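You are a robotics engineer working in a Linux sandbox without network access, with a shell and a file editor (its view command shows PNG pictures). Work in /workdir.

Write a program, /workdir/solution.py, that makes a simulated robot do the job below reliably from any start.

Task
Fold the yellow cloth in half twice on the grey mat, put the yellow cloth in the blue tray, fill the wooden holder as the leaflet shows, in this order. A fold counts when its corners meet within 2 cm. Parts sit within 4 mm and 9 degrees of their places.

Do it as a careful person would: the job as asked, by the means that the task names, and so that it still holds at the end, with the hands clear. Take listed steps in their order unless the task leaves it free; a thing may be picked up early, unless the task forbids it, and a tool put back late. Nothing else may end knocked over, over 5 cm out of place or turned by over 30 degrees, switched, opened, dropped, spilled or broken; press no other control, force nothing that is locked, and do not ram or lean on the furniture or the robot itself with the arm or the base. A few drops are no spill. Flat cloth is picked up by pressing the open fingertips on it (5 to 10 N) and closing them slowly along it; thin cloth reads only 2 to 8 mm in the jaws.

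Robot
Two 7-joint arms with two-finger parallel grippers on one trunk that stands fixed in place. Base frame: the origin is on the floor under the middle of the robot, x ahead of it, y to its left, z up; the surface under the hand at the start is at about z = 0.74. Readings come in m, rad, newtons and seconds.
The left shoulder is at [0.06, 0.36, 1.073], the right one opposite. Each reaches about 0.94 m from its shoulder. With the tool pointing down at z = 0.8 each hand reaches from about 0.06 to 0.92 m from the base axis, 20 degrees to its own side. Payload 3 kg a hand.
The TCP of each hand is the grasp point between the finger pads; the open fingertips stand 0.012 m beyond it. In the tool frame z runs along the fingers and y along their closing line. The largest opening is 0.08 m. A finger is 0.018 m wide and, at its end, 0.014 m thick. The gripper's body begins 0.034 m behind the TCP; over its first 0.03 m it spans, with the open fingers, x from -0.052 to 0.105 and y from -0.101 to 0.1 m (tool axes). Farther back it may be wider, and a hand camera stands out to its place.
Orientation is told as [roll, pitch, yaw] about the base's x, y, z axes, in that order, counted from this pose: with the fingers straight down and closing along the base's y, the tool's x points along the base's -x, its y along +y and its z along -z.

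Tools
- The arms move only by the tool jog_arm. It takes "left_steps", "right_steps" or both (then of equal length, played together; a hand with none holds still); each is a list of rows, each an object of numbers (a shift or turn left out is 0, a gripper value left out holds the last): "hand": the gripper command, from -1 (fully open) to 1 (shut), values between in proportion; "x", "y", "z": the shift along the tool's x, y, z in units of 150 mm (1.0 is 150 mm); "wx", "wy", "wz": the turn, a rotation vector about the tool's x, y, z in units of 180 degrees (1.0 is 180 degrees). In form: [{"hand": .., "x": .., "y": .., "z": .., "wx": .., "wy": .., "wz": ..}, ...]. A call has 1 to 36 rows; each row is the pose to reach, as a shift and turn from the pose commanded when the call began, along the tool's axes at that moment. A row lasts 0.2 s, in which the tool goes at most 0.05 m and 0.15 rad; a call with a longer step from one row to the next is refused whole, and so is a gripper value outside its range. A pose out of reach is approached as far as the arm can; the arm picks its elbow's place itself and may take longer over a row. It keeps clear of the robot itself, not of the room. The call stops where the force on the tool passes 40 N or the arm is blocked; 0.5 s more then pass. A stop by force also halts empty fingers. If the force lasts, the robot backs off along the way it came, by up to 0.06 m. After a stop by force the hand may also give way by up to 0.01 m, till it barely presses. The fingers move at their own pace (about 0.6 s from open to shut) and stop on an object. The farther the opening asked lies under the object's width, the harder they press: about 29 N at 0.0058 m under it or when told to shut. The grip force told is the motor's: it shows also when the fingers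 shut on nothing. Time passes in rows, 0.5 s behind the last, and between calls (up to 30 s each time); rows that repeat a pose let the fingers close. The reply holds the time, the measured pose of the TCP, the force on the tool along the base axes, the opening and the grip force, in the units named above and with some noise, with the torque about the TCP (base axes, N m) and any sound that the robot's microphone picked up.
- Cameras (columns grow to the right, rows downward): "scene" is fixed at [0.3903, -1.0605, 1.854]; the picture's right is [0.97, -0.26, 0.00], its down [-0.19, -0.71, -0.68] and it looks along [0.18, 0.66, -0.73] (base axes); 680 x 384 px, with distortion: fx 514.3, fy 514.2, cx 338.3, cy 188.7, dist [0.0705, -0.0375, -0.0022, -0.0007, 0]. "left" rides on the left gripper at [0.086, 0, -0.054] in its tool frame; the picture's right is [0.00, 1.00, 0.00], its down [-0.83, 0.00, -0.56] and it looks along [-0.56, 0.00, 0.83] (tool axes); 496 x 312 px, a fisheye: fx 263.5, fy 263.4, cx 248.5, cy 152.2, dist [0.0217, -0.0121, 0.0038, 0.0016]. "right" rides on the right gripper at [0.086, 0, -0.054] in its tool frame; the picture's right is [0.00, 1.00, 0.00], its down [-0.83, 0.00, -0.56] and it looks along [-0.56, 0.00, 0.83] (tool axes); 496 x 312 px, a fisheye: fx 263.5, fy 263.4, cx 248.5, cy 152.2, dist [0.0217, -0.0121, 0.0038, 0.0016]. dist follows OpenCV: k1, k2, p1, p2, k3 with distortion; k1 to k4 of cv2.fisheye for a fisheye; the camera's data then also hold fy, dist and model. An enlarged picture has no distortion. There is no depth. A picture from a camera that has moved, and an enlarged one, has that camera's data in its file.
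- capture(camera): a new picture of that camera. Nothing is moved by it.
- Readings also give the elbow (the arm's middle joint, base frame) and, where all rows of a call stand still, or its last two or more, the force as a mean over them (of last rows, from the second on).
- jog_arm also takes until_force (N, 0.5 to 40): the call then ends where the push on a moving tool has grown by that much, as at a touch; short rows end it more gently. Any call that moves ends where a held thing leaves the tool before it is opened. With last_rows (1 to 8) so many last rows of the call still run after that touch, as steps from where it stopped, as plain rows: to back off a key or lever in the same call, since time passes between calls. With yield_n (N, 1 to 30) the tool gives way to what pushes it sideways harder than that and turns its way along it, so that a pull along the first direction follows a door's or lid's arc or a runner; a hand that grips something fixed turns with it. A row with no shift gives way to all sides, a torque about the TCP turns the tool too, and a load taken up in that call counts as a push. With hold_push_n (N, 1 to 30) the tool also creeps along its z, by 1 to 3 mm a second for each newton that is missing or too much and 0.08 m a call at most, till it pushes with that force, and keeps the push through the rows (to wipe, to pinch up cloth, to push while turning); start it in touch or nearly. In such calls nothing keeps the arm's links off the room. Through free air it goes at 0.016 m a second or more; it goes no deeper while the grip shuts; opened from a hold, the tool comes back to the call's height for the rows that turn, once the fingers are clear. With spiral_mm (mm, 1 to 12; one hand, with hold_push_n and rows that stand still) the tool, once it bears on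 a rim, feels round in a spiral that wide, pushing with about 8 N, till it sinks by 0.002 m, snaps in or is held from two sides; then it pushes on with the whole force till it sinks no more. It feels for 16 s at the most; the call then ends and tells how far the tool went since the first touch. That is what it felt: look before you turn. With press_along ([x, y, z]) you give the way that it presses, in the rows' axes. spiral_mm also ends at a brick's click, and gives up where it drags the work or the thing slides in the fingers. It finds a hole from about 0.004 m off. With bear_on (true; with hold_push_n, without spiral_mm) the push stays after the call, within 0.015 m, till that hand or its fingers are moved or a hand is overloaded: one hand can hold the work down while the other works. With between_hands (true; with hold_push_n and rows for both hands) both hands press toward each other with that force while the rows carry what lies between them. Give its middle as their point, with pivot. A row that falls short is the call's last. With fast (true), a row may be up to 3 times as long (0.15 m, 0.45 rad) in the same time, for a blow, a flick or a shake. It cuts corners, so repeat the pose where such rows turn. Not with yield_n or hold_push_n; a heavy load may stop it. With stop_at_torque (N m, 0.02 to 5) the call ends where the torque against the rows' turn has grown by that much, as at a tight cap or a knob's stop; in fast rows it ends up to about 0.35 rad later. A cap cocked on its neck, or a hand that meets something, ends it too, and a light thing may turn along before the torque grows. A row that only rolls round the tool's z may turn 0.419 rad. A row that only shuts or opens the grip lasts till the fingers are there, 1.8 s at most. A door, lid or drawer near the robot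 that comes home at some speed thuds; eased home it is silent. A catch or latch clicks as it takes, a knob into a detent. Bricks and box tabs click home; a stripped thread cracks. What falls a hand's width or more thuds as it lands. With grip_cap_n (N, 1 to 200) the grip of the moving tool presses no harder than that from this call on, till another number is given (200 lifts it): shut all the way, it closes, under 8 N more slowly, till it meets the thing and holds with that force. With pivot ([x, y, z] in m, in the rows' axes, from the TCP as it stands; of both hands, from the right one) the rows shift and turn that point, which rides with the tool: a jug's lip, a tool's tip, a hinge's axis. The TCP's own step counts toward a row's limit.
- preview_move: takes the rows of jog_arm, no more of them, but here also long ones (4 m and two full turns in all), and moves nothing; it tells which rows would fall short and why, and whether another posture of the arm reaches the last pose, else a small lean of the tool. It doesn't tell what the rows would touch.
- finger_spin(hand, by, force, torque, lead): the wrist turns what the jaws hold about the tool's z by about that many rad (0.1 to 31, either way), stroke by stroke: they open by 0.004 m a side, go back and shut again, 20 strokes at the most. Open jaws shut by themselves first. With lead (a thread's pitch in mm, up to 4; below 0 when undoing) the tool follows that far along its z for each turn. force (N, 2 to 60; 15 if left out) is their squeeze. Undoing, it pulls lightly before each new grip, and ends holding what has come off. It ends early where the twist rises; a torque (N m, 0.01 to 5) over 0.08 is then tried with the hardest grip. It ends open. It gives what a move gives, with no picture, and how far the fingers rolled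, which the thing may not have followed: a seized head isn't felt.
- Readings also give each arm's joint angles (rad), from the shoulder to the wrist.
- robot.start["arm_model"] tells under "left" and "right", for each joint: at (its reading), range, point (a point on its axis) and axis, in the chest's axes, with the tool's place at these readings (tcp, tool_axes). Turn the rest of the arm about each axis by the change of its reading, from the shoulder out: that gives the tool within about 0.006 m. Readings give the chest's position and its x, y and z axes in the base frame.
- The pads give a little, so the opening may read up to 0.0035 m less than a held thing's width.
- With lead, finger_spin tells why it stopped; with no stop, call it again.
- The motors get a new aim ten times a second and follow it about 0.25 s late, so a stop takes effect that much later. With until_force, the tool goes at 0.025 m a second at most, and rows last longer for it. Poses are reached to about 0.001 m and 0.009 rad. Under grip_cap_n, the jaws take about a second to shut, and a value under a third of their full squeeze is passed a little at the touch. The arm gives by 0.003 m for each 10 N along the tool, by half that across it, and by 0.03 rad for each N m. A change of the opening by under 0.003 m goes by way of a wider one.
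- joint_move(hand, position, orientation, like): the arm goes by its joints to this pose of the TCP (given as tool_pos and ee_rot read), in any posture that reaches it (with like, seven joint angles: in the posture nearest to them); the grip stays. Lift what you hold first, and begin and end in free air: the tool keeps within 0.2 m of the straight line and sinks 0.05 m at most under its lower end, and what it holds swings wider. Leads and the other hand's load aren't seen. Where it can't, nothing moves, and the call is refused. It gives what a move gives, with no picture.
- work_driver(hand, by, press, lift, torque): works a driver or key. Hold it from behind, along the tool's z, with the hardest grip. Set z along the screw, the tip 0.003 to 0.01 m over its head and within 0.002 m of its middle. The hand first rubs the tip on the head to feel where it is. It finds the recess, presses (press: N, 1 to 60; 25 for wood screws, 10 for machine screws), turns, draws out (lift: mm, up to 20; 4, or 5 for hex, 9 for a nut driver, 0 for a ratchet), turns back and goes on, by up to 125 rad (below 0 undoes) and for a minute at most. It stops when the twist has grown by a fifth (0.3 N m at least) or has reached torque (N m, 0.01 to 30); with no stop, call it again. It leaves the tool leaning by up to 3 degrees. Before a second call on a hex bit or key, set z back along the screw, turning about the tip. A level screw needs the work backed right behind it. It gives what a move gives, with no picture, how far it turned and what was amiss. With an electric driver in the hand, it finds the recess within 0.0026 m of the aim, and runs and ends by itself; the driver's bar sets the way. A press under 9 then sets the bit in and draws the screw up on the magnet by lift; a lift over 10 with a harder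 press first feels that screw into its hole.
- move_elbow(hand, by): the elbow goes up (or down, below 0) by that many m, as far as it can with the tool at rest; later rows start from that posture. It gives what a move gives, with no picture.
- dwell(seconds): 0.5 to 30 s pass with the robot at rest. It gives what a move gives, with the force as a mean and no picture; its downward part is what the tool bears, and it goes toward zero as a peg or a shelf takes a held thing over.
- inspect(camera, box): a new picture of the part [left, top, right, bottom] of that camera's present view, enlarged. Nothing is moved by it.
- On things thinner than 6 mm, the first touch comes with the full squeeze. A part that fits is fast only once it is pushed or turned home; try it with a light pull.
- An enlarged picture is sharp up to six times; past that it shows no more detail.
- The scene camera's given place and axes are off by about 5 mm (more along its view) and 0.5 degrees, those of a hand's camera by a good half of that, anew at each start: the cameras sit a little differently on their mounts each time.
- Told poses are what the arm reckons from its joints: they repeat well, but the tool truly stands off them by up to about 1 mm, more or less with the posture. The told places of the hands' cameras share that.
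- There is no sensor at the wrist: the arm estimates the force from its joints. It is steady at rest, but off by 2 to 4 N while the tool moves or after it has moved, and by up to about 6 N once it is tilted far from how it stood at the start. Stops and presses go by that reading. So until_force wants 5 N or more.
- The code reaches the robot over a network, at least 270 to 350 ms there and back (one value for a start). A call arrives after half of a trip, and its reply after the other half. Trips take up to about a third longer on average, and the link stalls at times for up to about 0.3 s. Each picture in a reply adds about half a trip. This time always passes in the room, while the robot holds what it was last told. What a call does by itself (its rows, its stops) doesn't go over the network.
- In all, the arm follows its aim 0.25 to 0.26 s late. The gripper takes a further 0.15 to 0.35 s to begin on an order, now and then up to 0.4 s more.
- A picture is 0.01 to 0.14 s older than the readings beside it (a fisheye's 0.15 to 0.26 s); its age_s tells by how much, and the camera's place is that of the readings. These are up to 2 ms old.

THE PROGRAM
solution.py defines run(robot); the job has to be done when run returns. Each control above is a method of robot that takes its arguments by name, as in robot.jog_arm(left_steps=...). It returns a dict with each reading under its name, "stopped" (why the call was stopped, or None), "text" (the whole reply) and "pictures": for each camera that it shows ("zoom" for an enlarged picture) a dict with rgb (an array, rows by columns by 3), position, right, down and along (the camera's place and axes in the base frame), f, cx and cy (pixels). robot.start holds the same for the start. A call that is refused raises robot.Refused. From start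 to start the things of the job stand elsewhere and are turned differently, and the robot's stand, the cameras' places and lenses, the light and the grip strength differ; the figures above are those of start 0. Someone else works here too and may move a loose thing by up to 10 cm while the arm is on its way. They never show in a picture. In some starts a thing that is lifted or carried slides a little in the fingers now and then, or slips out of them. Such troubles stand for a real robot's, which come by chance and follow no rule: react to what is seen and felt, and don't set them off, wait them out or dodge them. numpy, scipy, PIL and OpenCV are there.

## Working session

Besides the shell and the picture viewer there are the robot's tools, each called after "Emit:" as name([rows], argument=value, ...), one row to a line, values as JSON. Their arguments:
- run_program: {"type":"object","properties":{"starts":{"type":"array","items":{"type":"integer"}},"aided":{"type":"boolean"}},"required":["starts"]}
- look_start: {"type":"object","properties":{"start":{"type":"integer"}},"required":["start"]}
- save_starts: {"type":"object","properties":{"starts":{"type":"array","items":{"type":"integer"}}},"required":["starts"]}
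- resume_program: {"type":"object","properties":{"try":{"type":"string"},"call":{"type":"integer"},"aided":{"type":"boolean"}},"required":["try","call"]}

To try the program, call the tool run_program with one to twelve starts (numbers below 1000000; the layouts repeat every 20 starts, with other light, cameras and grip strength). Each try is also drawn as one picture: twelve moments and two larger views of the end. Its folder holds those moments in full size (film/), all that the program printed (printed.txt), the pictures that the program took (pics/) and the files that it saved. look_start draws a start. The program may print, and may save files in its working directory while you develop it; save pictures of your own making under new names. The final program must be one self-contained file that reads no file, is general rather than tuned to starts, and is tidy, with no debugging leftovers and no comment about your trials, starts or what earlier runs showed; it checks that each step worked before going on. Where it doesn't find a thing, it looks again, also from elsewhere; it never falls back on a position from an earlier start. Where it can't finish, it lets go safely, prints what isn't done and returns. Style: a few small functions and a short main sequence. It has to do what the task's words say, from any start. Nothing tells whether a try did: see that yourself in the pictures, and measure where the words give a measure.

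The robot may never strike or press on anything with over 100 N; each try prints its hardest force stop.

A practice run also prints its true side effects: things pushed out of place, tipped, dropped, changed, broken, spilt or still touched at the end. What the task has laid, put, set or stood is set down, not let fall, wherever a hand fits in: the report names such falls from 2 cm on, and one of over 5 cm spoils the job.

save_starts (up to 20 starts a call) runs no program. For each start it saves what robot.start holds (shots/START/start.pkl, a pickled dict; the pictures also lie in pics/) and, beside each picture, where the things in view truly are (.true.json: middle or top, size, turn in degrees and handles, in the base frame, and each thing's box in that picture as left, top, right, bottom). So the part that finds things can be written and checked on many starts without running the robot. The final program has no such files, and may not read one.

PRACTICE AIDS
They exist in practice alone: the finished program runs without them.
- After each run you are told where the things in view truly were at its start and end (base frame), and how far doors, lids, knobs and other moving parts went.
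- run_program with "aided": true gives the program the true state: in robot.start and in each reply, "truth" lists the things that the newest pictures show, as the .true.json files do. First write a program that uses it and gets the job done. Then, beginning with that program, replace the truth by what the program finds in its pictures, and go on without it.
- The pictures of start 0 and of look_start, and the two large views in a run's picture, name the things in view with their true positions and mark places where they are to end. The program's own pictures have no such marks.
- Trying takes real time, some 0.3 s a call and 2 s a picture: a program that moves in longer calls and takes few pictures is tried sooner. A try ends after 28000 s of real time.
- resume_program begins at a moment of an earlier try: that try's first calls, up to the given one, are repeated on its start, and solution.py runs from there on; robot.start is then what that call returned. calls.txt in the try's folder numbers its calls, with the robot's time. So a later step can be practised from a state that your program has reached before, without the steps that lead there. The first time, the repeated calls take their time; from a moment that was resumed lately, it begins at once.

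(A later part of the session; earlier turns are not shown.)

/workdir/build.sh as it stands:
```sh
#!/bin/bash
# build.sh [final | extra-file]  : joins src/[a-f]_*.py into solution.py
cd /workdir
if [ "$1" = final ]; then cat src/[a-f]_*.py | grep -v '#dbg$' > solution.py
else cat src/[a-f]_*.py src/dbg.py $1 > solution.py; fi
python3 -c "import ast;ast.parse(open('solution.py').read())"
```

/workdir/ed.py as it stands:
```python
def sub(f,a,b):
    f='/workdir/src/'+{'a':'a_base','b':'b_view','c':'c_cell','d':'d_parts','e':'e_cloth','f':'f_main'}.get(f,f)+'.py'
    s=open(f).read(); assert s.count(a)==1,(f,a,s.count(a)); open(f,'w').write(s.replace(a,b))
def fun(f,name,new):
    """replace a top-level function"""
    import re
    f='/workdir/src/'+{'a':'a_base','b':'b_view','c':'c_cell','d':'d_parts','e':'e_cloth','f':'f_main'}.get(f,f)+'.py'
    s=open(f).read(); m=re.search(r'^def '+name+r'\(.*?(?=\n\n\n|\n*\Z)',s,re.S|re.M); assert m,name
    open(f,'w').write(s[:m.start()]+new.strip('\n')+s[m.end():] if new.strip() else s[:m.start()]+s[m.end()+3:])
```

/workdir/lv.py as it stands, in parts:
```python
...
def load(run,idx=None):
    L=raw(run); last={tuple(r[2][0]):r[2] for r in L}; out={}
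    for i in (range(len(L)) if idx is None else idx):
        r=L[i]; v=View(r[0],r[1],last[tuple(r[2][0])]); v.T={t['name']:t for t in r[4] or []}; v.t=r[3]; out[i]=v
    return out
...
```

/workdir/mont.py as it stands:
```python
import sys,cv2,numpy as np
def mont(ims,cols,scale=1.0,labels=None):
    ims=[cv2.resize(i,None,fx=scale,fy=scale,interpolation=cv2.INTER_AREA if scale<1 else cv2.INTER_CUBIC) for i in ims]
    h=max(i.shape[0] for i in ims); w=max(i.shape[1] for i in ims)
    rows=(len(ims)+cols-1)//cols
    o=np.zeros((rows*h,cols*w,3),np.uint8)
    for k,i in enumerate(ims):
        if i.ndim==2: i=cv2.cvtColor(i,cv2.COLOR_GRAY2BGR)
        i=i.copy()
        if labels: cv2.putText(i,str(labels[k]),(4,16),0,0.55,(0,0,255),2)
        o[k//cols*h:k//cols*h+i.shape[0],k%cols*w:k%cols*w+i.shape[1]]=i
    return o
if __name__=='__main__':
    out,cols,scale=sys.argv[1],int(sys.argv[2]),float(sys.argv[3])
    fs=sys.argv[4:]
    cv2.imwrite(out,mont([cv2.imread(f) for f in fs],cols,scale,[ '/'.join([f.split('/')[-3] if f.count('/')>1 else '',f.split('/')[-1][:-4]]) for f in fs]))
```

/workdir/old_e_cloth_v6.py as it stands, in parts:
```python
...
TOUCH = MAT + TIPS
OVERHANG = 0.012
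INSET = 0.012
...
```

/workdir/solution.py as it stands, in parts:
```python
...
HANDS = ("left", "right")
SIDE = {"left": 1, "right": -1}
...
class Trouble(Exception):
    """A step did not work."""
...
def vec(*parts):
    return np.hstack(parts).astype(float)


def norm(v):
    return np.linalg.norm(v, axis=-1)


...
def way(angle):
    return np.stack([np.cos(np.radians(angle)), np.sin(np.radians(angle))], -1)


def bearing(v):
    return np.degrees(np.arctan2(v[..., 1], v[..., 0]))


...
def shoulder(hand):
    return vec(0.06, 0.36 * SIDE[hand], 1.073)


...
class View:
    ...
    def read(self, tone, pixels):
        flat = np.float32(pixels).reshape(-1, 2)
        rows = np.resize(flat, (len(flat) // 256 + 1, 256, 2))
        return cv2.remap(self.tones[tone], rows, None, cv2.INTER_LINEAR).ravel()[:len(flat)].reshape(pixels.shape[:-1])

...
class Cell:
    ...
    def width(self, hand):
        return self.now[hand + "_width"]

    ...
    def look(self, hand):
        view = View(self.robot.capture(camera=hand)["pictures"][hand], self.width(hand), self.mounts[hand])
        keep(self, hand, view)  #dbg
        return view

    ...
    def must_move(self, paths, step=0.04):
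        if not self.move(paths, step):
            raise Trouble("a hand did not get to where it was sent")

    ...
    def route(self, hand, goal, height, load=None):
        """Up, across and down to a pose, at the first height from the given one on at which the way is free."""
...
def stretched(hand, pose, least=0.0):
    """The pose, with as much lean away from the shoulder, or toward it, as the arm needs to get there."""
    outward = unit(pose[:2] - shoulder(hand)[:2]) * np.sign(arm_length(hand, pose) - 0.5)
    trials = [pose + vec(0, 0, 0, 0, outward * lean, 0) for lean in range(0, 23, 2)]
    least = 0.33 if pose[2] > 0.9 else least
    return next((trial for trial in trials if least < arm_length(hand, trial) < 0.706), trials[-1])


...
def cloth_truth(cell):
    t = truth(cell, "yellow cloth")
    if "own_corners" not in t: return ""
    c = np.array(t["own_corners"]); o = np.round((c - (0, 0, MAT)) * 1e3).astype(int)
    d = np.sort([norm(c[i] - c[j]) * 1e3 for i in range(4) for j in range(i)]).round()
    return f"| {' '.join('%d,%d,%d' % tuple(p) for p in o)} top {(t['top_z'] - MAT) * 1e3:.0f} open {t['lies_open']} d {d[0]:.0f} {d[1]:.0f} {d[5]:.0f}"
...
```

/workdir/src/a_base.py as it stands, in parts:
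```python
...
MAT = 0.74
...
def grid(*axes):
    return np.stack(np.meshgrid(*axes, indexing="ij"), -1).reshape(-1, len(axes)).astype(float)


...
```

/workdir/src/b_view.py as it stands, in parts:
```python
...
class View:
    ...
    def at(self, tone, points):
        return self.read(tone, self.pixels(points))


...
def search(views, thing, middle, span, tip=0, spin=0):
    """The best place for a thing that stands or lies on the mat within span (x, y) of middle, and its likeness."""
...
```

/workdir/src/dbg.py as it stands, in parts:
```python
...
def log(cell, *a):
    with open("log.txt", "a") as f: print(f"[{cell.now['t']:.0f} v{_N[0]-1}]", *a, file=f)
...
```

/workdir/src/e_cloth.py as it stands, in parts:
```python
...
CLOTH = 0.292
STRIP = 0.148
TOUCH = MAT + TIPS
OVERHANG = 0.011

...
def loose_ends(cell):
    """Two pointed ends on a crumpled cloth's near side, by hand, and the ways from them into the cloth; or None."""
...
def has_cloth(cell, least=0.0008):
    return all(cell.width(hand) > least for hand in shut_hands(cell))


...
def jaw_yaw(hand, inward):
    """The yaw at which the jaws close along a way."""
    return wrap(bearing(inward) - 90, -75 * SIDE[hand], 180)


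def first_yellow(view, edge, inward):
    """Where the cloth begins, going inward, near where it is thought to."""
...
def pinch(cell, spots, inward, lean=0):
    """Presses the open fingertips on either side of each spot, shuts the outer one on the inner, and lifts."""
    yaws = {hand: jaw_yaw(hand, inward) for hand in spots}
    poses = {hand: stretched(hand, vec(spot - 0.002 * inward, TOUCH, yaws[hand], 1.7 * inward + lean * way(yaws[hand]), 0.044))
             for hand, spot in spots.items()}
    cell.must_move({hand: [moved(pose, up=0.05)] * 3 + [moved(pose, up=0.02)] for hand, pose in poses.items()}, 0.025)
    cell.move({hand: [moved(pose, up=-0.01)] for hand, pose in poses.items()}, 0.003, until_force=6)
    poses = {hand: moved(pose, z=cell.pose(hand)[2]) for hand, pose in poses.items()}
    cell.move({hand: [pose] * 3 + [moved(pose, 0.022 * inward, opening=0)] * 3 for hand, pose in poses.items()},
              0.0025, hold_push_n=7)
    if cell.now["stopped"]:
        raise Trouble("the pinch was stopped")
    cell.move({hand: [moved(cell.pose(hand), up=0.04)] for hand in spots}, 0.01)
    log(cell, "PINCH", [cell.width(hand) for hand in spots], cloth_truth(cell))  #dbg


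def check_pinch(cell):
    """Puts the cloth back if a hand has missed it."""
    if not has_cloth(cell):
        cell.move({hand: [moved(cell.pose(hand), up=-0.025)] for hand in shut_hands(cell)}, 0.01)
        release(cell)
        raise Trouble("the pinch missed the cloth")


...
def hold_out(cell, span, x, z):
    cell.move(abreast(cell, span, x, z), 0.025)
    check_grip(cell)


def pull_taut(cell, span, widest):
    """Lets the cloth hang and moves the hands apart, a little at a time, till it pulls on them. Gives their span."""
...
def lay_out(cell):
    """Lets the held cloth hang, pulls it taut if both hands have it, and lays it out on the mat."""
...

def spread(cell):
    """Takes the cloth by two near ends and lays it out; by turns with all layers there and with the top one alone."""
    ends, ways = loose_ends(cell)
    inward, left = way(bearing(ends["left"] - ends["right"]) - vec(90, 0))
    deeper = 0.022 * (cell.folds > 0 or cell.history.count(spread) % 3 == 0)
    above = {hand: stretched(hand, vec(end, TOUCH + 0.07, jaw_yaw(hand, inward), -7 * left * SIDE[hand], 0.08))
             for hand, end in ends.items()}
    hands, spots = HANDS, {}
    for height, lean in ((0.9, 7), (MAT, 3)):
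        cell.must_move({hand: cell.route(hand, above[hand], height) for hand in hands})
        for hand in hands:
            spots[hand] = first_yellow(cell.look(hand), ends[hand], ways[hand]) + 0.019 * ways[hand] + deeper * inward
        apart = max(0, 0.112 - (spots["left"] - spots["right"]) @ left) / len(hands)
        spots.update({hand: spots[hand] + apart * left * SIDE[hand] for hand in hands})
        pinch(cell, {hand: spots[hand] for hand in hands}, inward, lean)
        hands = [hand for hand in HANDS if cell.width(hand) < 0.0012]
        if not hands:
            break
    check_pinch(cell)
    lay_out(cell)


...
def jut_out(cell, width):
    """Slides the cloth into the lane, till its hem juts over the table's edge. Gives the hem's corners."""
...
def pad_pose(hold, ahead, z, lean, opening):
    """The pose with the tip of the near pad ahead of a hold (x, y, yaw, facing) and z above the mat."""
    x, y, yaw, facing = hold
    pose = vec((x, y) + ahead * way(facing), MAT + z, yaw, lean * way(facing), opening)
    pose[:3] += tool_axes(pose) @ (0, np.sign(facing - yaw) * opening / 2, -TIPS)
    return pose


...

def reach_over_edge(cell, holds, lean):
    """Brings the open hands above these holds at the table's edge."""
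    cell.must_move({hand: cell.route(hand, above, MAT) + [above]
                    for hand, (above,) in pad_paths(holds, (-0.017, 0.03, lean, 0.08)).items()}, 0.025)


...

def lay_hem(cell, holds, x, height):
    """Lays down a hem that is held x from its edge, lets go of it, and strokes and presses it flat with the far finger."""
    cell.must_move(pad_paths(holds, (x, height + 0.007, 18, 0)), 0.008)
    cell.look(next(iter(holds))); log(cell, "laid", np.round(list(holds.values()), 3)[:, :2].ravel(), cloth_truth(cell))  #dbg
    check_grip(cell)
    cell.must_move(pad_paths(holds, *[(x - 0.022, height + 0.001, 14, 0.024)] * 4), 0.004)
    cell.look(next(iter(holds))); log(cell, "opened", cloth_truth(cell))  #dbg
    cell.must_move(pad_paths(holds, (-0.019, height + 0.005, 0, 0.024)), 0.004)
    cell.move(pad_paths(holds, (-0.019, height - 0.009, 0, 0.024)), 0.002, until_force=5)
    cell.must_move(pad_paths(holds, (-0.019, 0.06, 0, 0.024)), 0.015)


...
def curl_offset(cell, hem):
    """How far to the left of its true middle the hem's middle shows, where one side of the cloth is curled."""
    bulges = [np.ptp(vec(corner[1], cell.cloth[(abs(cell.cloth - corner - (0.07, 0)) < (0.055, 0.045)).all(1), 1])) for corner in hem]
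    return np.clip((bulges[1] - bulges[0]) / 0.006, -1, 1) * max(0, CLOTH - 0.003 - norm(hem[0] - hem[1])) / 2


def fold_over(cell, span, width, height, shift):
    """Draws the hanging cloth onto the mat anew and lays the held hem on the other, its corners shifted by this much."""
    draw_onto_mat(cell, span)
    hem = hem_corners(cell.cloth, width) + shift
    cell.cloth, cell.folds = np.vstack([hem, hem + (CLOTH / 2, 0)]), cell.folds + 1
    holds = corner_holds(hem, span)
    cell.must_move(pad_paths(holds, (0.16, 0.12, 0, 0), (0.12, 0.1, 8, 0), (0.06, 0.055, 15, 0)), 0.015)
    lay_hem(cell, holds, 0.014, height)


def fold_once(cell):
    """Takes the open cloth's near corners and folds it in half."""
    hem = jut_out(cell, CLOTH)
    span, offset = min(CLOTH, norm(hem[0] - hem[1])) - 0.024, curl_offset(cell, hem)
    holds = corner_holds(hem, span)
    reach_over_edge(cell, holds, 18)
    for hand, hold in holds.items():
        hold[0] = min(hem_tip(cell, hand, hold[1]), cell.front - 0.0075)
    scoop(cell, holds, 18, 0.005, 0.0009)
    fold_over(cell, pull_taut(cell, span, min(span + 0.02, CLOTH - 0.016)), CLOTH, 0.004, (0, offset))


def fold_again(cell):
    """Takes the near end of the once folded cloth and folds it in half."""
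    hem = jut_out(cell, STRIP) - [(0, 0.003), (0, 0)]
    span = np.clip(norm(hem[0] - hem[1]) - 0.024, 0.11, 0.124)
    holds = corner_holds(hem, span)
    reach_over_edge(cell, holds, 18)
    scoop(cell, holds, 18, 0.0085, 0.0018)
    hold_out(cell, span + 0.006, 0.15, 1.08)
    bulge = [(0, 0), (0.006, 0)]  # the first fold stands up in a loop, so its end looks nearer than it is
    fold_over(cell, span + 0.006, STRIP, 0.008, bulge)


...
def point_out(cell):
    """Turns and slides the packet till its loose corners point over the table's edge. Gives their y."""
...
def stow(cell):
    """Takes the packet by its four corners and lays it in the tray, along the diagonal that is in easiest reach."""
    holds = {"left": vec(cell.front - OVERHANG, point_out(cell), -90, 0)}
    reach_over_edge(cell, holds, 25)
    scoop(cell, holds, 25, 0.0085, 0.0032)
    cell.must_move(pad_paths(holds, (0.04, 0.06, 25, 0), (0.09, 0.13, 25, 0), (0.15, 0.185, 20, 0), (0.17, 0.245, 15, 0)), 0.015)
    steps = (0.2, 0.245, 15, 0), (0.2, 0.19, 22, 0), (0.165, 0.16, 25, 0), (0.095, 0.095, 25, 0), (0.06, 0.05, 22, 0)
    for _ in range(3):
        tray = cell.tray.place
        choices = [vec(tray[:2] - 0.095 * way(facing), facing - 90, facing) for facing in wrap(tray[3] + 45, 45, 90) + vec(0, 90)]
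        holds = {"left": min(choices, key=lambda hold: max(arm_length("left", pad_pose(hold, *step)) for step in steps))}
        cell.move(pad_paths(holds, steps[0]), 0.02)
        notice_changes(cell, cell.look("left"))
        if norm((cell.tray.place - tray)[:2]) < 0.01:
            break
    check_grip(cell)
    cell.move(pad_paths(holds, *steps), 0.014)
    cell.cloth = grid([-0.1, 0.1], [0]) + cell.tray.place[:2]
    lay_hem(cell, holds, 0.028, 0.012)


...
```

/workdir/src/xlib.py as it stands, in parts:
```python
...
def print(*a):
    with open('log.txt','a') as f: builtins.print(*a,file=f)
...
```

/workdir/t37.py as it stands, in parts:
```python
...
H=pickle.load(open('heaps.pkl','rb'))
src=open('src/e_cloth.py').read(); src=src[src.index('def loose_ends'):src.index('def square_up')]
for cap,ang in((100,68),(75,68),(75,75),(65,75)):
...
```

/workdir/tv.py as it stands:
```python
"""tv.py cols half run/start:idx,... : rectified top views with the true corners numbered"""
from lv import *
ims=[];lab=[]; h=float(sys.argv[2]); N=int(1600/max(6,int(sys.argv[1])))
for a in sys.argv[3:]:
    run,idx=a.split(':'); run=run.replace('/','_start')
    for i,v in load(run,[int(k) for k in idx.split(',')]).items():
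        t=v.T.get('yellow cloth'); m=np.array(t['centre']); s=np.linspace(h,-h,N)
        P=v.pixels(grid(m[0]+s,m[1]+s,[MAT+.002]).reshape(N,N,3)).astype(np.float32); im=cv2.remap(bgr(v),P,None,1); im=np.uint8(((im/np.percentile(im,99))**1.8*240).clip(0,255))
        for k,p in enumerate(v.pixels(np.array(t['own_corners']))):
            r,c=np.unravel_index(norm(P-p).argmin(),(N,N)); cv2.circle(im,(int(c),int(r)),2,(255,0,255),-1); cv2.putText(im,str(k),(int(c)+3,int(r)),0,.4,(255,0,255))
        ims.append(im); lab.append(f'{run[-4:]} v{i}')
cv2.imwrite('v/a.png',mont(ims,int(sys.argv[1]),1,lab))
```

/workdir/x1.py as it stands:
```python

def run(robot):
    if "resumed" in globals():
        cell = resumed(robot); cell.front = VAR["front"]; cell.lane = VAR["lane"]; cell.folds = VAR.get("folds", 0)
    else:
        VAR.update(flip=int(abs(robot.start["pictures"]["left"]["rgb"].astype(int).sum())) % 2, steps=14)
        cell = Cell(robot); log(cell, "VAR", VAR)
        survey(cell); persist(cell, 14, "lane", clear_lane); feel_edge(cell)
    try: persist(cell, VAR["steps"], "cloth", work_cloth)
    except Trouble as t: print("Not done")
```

View /workdir/v/a.png

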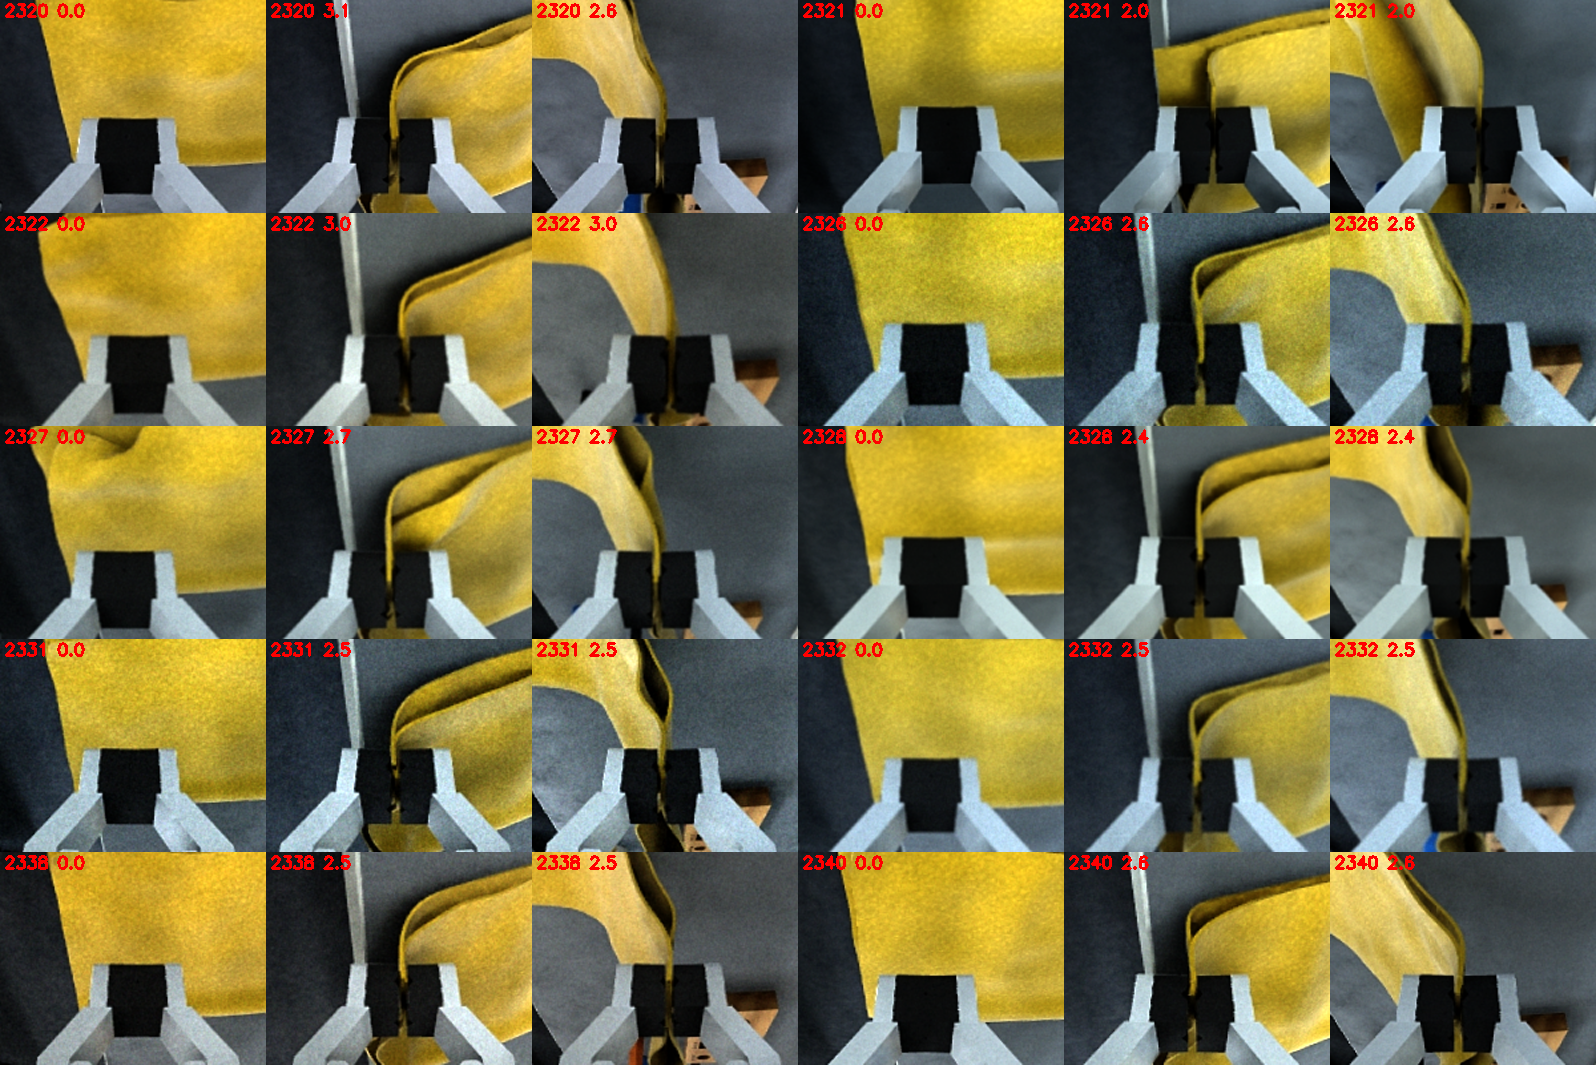

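```bash
cd /workdir && cat > t40.py <<'E'
"""corners near the edge before and after each scoop (x rel. table edge, z)"""
import sys,glob,re,numpy as np
def C(l):
    m=re.search(r'\| (.*?) top',l); return np.array([[int(x) for x in p.split(',')] for p in m[1].split()])
for kind in sys.argv[2:]:
  print(kind)
  for d in sorted(glob.glob('runs/'+sys.argv[1])):
    L=open(d+'/log.txt').readlines(); e=[l for l in L if 'edge felt' in l][0].split(); f=(float(e[-2])+float(e[-1]))*1e3; step=''
    for i,l in enumerate(L):
        if 'STEP' in l: step=l.split()[-1]
        if '] joints' in l: j=l
        if '] SCOOP' in l and step==kind:
            a,b=C(j),C(l); k=[n for n in np.argsort(-a[:,1]) if a[n,0]<f+40]; h=re.findall(r'float64\((.*?)\)',j)
            print(d[-4:],'hold',[round(float(x)*1e3) for x in h],' | '.join('c%d %3d,%3d > %3d,%3d'%(n,a[n,0]-f,a[n,2],b[n,0]-f,b[n,2]) for n in k),re.search(r'SCOOP (\[.*?\])',l)[1].replace('0.00',''))
E
python3 t40.py '04[68]_*' fold_once fold_again
```

```text
fold_once
2260 hold [-8, -10] c3  -7,  5 >   4, 33 | c2  -9,  0 >   2, 31 [16, 16]
2261 hold [-10, -12] c0  -9, -1 >   3, 33 | c1  -9, 14 >   2, 29 [16, 16]
2262 hold [-9, -8] c0  -7, -3 >   2, 32 | c1  -7, 10 >   6, 26 [18, 08]
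2262 hold [-11, -9] c3  -9, -5 >   1, 32 | c2  -8,  1 >   4, 29 [15, 18]
2266 hold [-8, -8] c3  -6, -7 >   4, 35 | c2  -3, -2 >   5, 29 [17, 17]
2267 hold [-9, -8] c0  -8,  1 >   2, 32 | c1  -4, 10 >   6, 24 [18, 18]
2268 hold [-9, -12] c3  -8, -8 >   7, 19 | c2 -13,  0 >  -1, 32 [25, 19]
2270 hold [-13, -8] c0 -12, -1 >   0, 32 | c1  -4, 12 >   7, 28 [18, 18]
2271 hold [-9, -11] c0  -9,  5 >   2, 33 | c1  -8, 10 >   2, 29 [15, 2]
2272 hold [-10, -11] c3  -9,  0 >   1, 30 | c2 -11,  1 >   1, 28 [13, 17]
2274 hold [-10, -10] c0  -8,  0 >   3, 31 | c1  -8, 10 >   2, 30 [18, 2]
2278 hold [-11, -12] c3 -10, -3 >   0, 32 | c2  -9, -3 >   1, 33 [06, 18]
2278 hold [-9, -10] c0  -8, -4 >   3, 34 | c1  -9, -3 >   3, 29 [18, 26]
2279 hold [-8, -11] c2  -6, -4 >   2, 36 | c1  -9,  5 >   0, 34 [81, 21]
2320 hold [-10, -12] c0  -9,  0 >   2, 32 | c1 -10, 10 >   0, 33 [19, 19]
2321 hold [-12, -10] c0 -12, -1 >   0, 32 | c1  -8,  9 >   5, 26 [18, 18]
2322 hold [-10, -12] c3  -8, -4 >   3, 34 | c2  -9, -3 >   5, 17 [21, 26]
2326 hold [-10, -12] c0  -9,  1 >   2, 34 | c1  -9, 10 >   2, 28 [19, 1]
2327 hold [-11, -10] c0  -8,  1 >   1, 32 | c1  -8, 10 >   4, 25 [19, 15]
2328 hold [-12, -14] c0 -11,  1 >   0, 30 | c1 -13,  9 >   0, 23 [18, 09]
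2328 hold [-12, -16] c0 -10,  1 >   2, 30 | c1 -15,  0 >  -2, 27 [18, 12]
2331 hold [-10, -12] c0  -8,  2 >   2, 34 | c1  -8,  9 >   2, 26 [16, 13]
2332 hold [-10, -12] c0  -9,  1 >   2, 34 | c1 -11, 10 >   0, 33 [14, 22]
2338 hold [-10, -10] c0 -10,  0 >   1, 32 | c1  -7,  9 >   0, 32 [17, 2]
2339 hold [-9, -11] c0  -8,  1 >   3, 31 | c1 -11, 10 >   3, 27 [16, 06]
2339 hold [-18, -11] c0 -19,-20 > -20,-19 | c1 -13,-22 > -13,-22 [0.0, 0.0]
2339 hold [-8, -11] c0  -5,  4 >   5, 28 | c1  -8, -3 >   5,  1 [19, 0.0]
2339 hold [-9, -10] c3  -7,  1 >   3, 31 | c2  -9, -3 >   1, 33 [19, 19]
2340 hold [-10, -12] c0  -6,  0 >   3, 29 | c1 -10,  7 >   1, 30 [17, 14]
2342 hold [-9, -9] c0  -7, -2 >   3, 31 | c1  -9, 11 >   4, 21 [2, 0.0]
fold_again
2260 hold [-11, -11] c1  -7,  2 >   5, 27 | c2  -8,  7 >   4, 32 [28, 24]
2261 hold [-11, -11] c1  -2, 11 >   6, 31 | c2  -8,  0 >   5, 30 [23, 23]
2262 hold [-11, -11] c2  -7,  2 >   1, 43 | c1  11,  6 >  10, 13 [21, 25]
2266 hold [-11, -11] c1  -5,  4 >   7, 28 | c2  -9,  5 >   5, 35 [22, 22]
2267 hold [-11, -11] c2  -7,  8 >   3, 31 | c1  -4,  9 >   4, 30 [3, 25]
2268 hold [-11, -11] c1  -5,  0 >   5, 28 | c2  -8,  2 >   4, 34 [29, 23]
2270 hold [-11, -11] c2  -8, -4 >   4, 32 | c1   0, 14 >   6, 28 [24, 24]
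2271 hold [-11, -11] c2 -10,  2 >   4, 33 | c1  -5, 10 >   5, 32 [3, 25]
2272 hold [-11, -11] c1  -4,  6 >   6, 24 | c2  -9,  5 >   1, 40 [26, 23]
2274 hold [-11, -11] c2  -8,  0 >   6, 30 | c1  -5,  8 >   7, 28 [24, 24]
2278 hold [-11, -11] c2   0,  1 >   8, 23 | c1   8,  4 >   7, 26 [21, 24]
2279 hold [-11, -11] c0  -8,  1 >   5, 30 | c1  -7,  7 >   6, 29 [23, 23]
2320 hold [-11, -11] c1  -6,  8 >   6, 30 | c2  -9,  1 >   5, 31 [31, 24]
2321 hold [-11, -11] c2  -9, -2 >  -4,  2 | c1  -5, 11 >   7, 22 [2, 25]
2322 hold [-11, -11] c2 -12,  1 >   4, 38 | c1   0,  6 >  10, 20 [3, 24]
2326 hold [-11, -11] c1  -3,  8 >   4, 33 | c2 -12,  0 >   3, 35 [26, 26]
2327 hold [-11, -11] c2  -8,  8 >   4, 34 | c1   7,  7 >   7, 28 [27, 27]
2328 hold [-11, -11] c2  -9, -4 >   5, 31 | c1  -2, 10 >   7, 29 [24, 24]
2331 hold [-11, -11] c2  -6,  1 >   4, 31 | c1  -2, 12 >   4, 33 [25, 24]
2332 hold [-11, -11] c2 -13, -2 >   3, 34 | c1  -6,  8 >   5, 31 [25, 25]
2338 hold [-11, -11] c2  -9,  1 >   4, 30 | c1  -6,  8 >   5, 30 [25, 25]
2340 hold [-11, -11] c1   0, 10 >   7, 28 | c2  -7,  2 >   6, 31 [26, 23]
```

```bash
cd /workdir && cat > t41.py <<'E'
import sys,glob,re
o={}
for d in sorted(glob.glob('runs/04[2368]_*')):
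    L=open(d+'/log.txt').readlines(); e=[l for l in L if 'edge felt' in l][0].split(); f=(float(e[-2])+float(e[-1]))
    s=[eval(re.search(r'joints (\[\[.*?\]\])',l)[1]) for l in L if '] joints' in l][-3:]
    o[round(f,2),int(d[-4:])%20]=' | '.join(' '.join('%.1f,%.2f'%tuple(h) for h in x) for x in s)
for k in sorted(o): print(k,o[k])
E
python3 t41.py
```

```text
(0.38, 10) -0.2,-0.54 -0.6,-0.14 | -0.9,-0.48 -0.2,0.00 | -0.8,-0.49
(0.43, 0) -2.1,0.30 -1.1,-0.02 | -2.0,0.04 -0.8,0.10 | -2.1,0.04
(0.43, 6) -2.0,0.08 -0.8,-0.26 | -1.6,0.23 -0.6,-0.09 | -1.6,0.08
(0.43, 14) -0.2,-0.38 -1.1,-0.11 | -1.1,-0.33 -0.8,0.02 | -0.6,-0.28
(0.43, 16) -0.8,-0.39 -0.6,-0.21 | -1.7,0.18 -0.5,-0.06 | -1.7,0.10
(0.43, 17) -1.0,-0.46 -0.7,-0.18 | -1.7,0.20 -0.5,-0.04 | -1.7,0.05
(0.48, 1) -1.9,0.28 -0.4,-0.06 | -1.7,-0.04 -0.3,0.08 | -1.9,0.41
(0.48, 5) -0.5,-0.17 -0.4,-0.23 | -1.2,0.11 -0.4,-0.10 | -1.6,0.44
(0.48, 11) -2.0,0.08 -0.9,-0.01 | -1.7,0.24 -0.7,0.11 | -1.9,0.42
(0.48, 12) -1.7,0.01 -0.7,-0.19 | -1.5,0.24 -0.6,-0.05 | -1.7,0.47
(0.48, 15) -0.8,-0.24 -0.9,-0.15 | -1.4,0.16 -0.8,0.00 | -1.7,0.46
(0.48, 19) -2.1,0.10 -0.5,0.01 | -0.8,-0.43 -0.0,-0.01 | -2.0,0.38 0.2,-0.00
(0.53, 3) -0.5,-0.22 -0.4,0.04 | -1.3,-0.03 -0.4,0.15 | -1.8,0.39
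(0.53, 7) -1.8,0.14 -0.7,0.16 | -1.7,0.26 -0.6,0.28 | -2.0,0.40
(0.53, 8) -1.7,0.21 -0.2,-0.07 | -1.5,0.32 -0.2,0.05 | -1.8,0.68
(0.53, 9) -0.5,-0.08 -1.5,0.19 | -0.9,0.09 -1.2,0.19 | -1.5,0.41
(0.53, 13) -0.3,-0.18 -0.6,0.01 | -1.0,-0.00 -0.6,0.12 | -1.7,0.41
(0.53, 18) -1.9,0.15 -0.7,0.16 | -1.7,0.29 -0.6,0.28 | -1.9,0.37
(0.58, 2) -1.8,0.72 -0.6,0.15
(0.58, 4) -0.3,-0.15 -0.7,0.21 | -0.9,-0.03 -0.6,0.33 | -1.7,0.35
```

```bash
cd /workdir && cat > t42.py <<'E'
from lv import *
import re
for d in sorted(glob.glob('runs/04[368]_*')):
    L=open(d+'/log.txt').readlines(); vi=lambda l:int(l.split(']')[0].split('v')[1]); e=[l for l in L if 'edge felt' in l][0].split(); f=(float(e[-2])+float(e[-1])); o=[]
    S=[vi(l) for l in L if '] SCOOP' in l]
    for i,v in load(d[5:],S).items():
        spots=grid(f+np.arange(-.025,.02,.0005),v.tcp[1]+np.linspace(-.009,.009,7),[MAT]); o.append('%.0f(%.1f)'%((spots[v.at('yellow',spots)>.6,0].min(initial=f+.02)-f)*1e3,v.opening*1e3))
    print(d[-4:],*o)
E
python3 t42.py
```

```text
2240 15(1.9) 20(2.6)
2241 15(2.2) 16(3.0) 9(4.4)
2242 20(2.9)
2243 12(1.7) 13(2.5) 9(5.0)
2245 14(1.9) 14(2.2) 9(5.1)
2246 20(8.9) 12(2.9) 7(4.2)
2247 18(1.6) 12(2.7) 5(4.8)
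2248 20(2.2) 15(2.9) 17(2.3) 16(2.5) 15(2.5)
2249 14(2.0) 13(3.0) 6(4.6)
2251 20(2.6) 12(2.2) 7(3.7)
2252 13(2.0) 1(1.4) 13(3.7) 6(4.1)
2253 16(1.8) 14(2.7) 9(4.2)
2260 20(1.6) 12(2.8) 14(4.0)
2261 16(1.6) 12(2.3) 10(3.9)
2262 12(1.8) 13(1.5) 9(2.1)
2266 15(1.7) 13(2.2) 9(4.1)
2267 19(1.8) 12(3.0) 10(4.5)
2268 20(2.5) 12(2.9) 15(4.2)
2270 13(1.8) 13(2.4) 10(4.2)
2271 20(1.5) 16(3.0) 9(4.3)
2272 18(1.3) 12(2.6) 14(4.0)
2274 13(1.8) 13(2.4) 8(4.2)
2278 20(0.6) 18(1.8) 13(2.1) 8(4.0)
2279 16(8.1) 14(2.3)
2320 14(1.9) 14(3.1) 13(5.0)
2321 15(1.8) -4(2.0) 11(3.5)
2322 16(2.1) 14(3.0) 15(4.2)
2326 20(1.9) 13(2.6) 8(4.5)
2327 11(1.9) 13(2.7) 9(5.3)
2328 9(1.8) 10(1.8) 14(2.4) 10(4.2)
2331 20(1.6) 13(2.5) 9(5.0)
2332 20(1.4) 12(2.5) 9(4.3)
2338 13(1.7) 14(2.5) 10(4.2)
2339 15(1.6) -20(0.0) 16(1.9) 18(1.9)
2340 11(1.7) 13(2.6) 11(4.9)
2342 13(2.0)
```

```bash
cd /workdir && python3 tv.py 8 0.2 048/2342:17,18,19,24,32,33,39,40,48 048/2322:17,18,19,24,29,43,59 048/2339:18,23,31,41,51,53,58,59,60,65,66 048/2321:63,71,73,78,84
```

```text
(no output)
```

View /workdir/v/a.png

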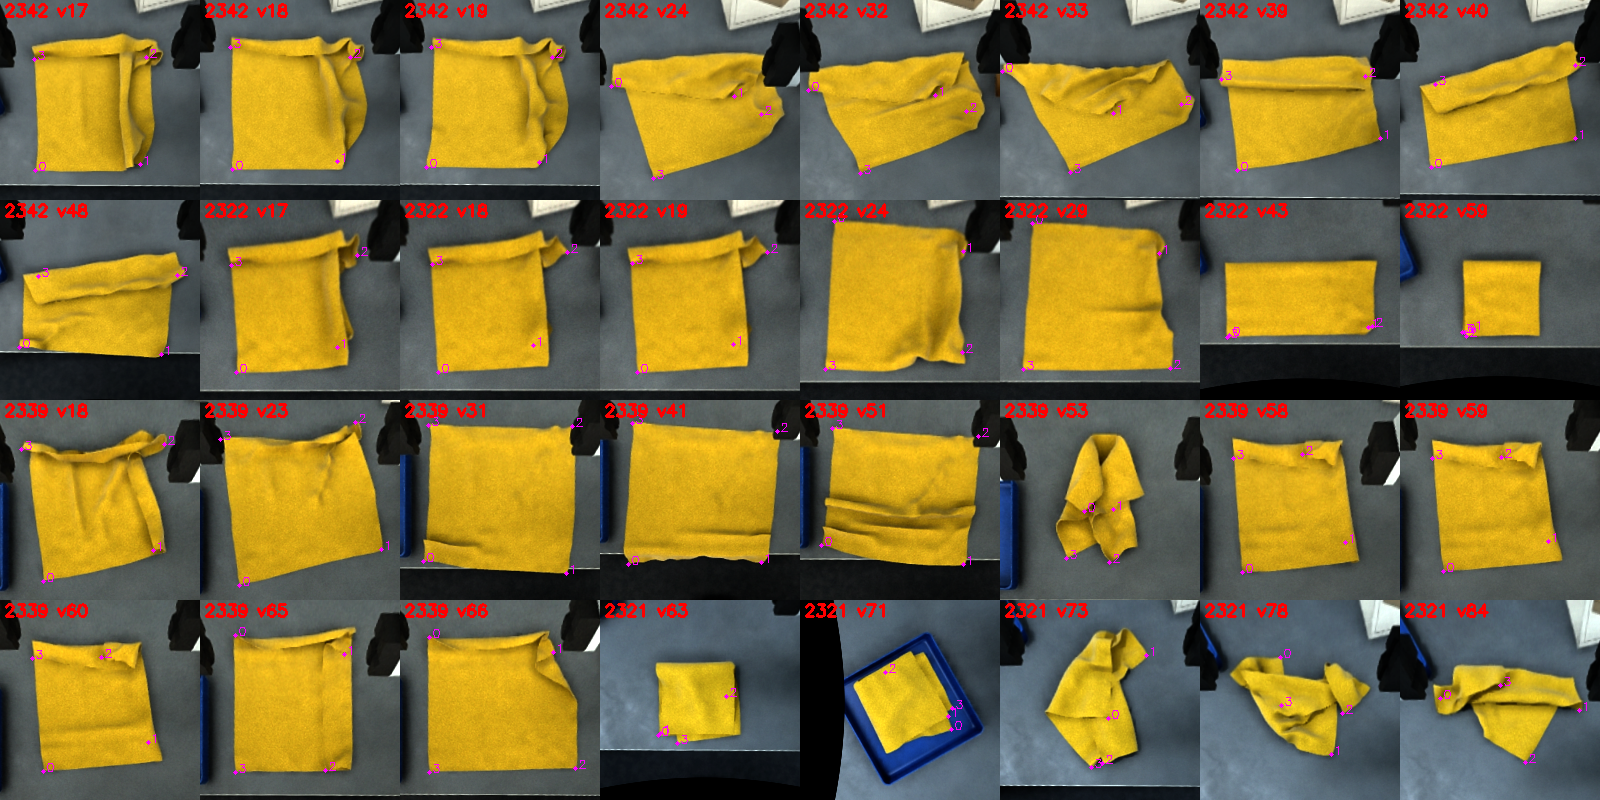

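```bash
cd /workdir && cp src/e_cloth.py old_e_cloth_v6.py && cat > p.py <<'E'
from ed import *
sub('e','OVERHANG = 0.011','OVERHANG = 0.012')
sub('e','vec(spot - 0.002 * inward, TOUCH, yaws[hand], 1.7 * inward +','vec(spot, TOUCH, yaws[hand], 0.9 * inward +')
fun('e','spread','''def spread(cell):
    """Takes the cloth by two near ends and lays it out; by turns with all layers there and with the top one alone."""
    ends, ways = loose_ends(cell)
    inward, left = way(bearing(ends["left"] - ends["right"]) - vec(90, 0))
    deeper = 0.017 if cell.folds or cell.history.count(spread) % 4 == 0 else -0.007
    above = {hand: stretched(hand, vec(end, TOUCH + 0.07, jaw_yaw(hand, inward), -7 * left * SIDE[hand], 0.08))
             for hand, end in ends.items()}
    hands, spots = HANDS, {}
    for height, inset in ((0.9, 0.023), (MAT, 0.03)):
        cell.must_move({hand: cell.route(hand, above[hand], height) for hand in hands})
        for hand in hands:
            spots[hand] = first_yellow(cell.look(hand), ends[hand], ways[hand]) + inset * ways[hand] + deeper * inward
        span = (spots["left"] - spots["right"]) @ left
        spots.update({hand: spots[hand] + max(0, 0.112 - span) / len(hands) * left * SIDE[hand] for hand in hands})
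        pinch(cell, {hand: spots[hand] for hand in hands}, inward, np.interp(span, (0.112, 0.135), (6, 3)))
        hands = [hand for hand in HANDS if cell.width(hand) < 0.0012]
        if not hands:
            break
    check_pinch(cell)
    lay_out(cell)
''')
s=open('src/e_cloth.py').read(); a=s.index('def reach_over_edge'); b=s.index('def lay_hem')
open('src/e_cloth.py','w').write(s[:a]+'''def scooping(holds, *steps):
    """Paths through steps (ahead, z, opening) at the table's edge, with as much lean as each wrist allows."""
    paths = {}
    for hand, hold in holds.items():
        lean = np.interp(norm(hold[:2] - shoulder(hand)[:2]), (0.37, 0.43), (18, 25))
        paths[hand] = [stretched(hand, pad_pose(hold, ahead, z, lean, opening)) for ahead, z, opening in steps]
    return paths


def hem_tip(cell, hand, y):
    """The x at which the cloth begins near the table's edge, at about this y."""
    spots = grid(cell.front + np.arange(-0.024, 0.005, 0.0005), y + np.linspace(-0.009, 0.009, 7), [MAT])
    return spots[cell.look(hand).at("yellow", spots) > 0.6, 0].min(initial=np.inf)


def scoop(cell, ys, push, thickness):
    """Takes a hem that juts out: the near pad rises against it and lifts it, and the far one shuts on that.

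    Where a layer is missed, the hem is put back and taken deeper.
    """
    holds = {hand: vec(cell.front - 0.004, y, -90 * SIDE[hand], 0) for hand, y in ys.items()}
    above = -0.025, 0.03, 0.08
    cell.must_move({hand: cell.route(hand, pose, MAT) + [pose] for hand, (pose,) in scooping(holds, above).items()}, 0.025)
    for push in (push, push + 0.002):
        for hand, hold in holds.items():
            hold[0] = min(hem_tip(cell, hand, hold[1]) + push, cell.front - 0.001)
        cell.must_move(scooping(holds, (-0.027, -0.02, 0.08)), 0.025)
        log(cell, "joints", [cell.now[hand + "_joint angles"][4:6] for hand in holds], [round(h[0] - cell.front, 4) for h in holds.values()], cloth_truth(cell))  #dbg
        cell.must_move(scooping(holds, (-0.006, -0.02, 0.08), (0.0015, 0.005, 0.075), (0.011, 0.021, 0.02), *[(0.011, 0.021, 0)] * 3), 0.0025)
        if all(hem_tip(cell, hand, y) > cell.front + 0.002 for hand, y in ys.items()) and has_cloth(cell, thickness):
            log(cell, "SCOOP", [cell.width(hand) for hand in holds], cloth_truth(cell))  #dbg
            return
        log(cell, "SCOOP", [cell.width(hand) for hand in holds], cloth_truth(cell))  #dbg
        cell.must_move(scooping(holds, (0.008, 0.02, 0.02), (0.004, 0.02, 0.02), (-0.045, 0.01, 0.02), (-0.045, 0.03, 0.08), above), 0.006)
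    raise Trouble("the fingers did not get all of the hem")


'''+s[b:])
fun('e','fold_once','''def fold_once(cell):
    """Takes the open cloth's near corners and folds it in half."""
    hem = jut_out(cell, CLOTH)
    span, offset = min(CLOTH, norm(hem[0] - hem[1])) - 0.024, curl_offset(cell, hem)
    scoop(cell, {hand: cell.lane + side * span / 2 for hand, side in SIDE.items()}, 0.007, 0.0009)
    fold_over(cell, pull_taut(cell, span, min(span + 0.02, CLOTH - 0.016)), CLOTH, 0.004, (0, offset - 0.002))
''')
fun('e','fold_again','''def fold_again(cell):
    """Takes the near end of the once folded cloth and folds it in half."""
    hem = jut_out(cell, STRIP)
    span = np.clip(norm(hem[0] - hem[1]) - 0.027, 0.11, 0.124)
    scoop(cell, {hand: cell.lane - 0.0015 + side * span / 2 for hand, side in SIDE.items()}, 0.007, 0.0018)
    hold_out(cell, span + 0.006, 0.15, 1.08)
    bulge = [(0, 0), (0.006, 0)]  # the first fold stands up in a loop, so its end looks nearer than it is
    fold_over(cell, span + 0.006, STRIP, 0.008, bulge)
''')
sub('e','''    holds = {"left": vec(cell.front - OVERHANG, point_out(cell), -90, 0)}
    reach_over_edge(cell, holds, 25)
    scoop(cell, holds, 25, 0.0085, 0.0032)
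''','''    y = point_out(cell)
    scoop(cell, {"left": y}, 0.015, 0.0032)
    holds = {"left": vec(cell.front - OVERHANG, y, -90, 0)}
''')
sub('e','lay_hem(cell, holds, 0.014, height)','lay_hem(cell, holds, 0.015, height)')
E
PYTHONPATH=. python3 p.py; ./build.sh x1.py; python3 -m pyflakes solution.py 2>&1 | head
```

```text
python3.13: No module named pyflakes
```

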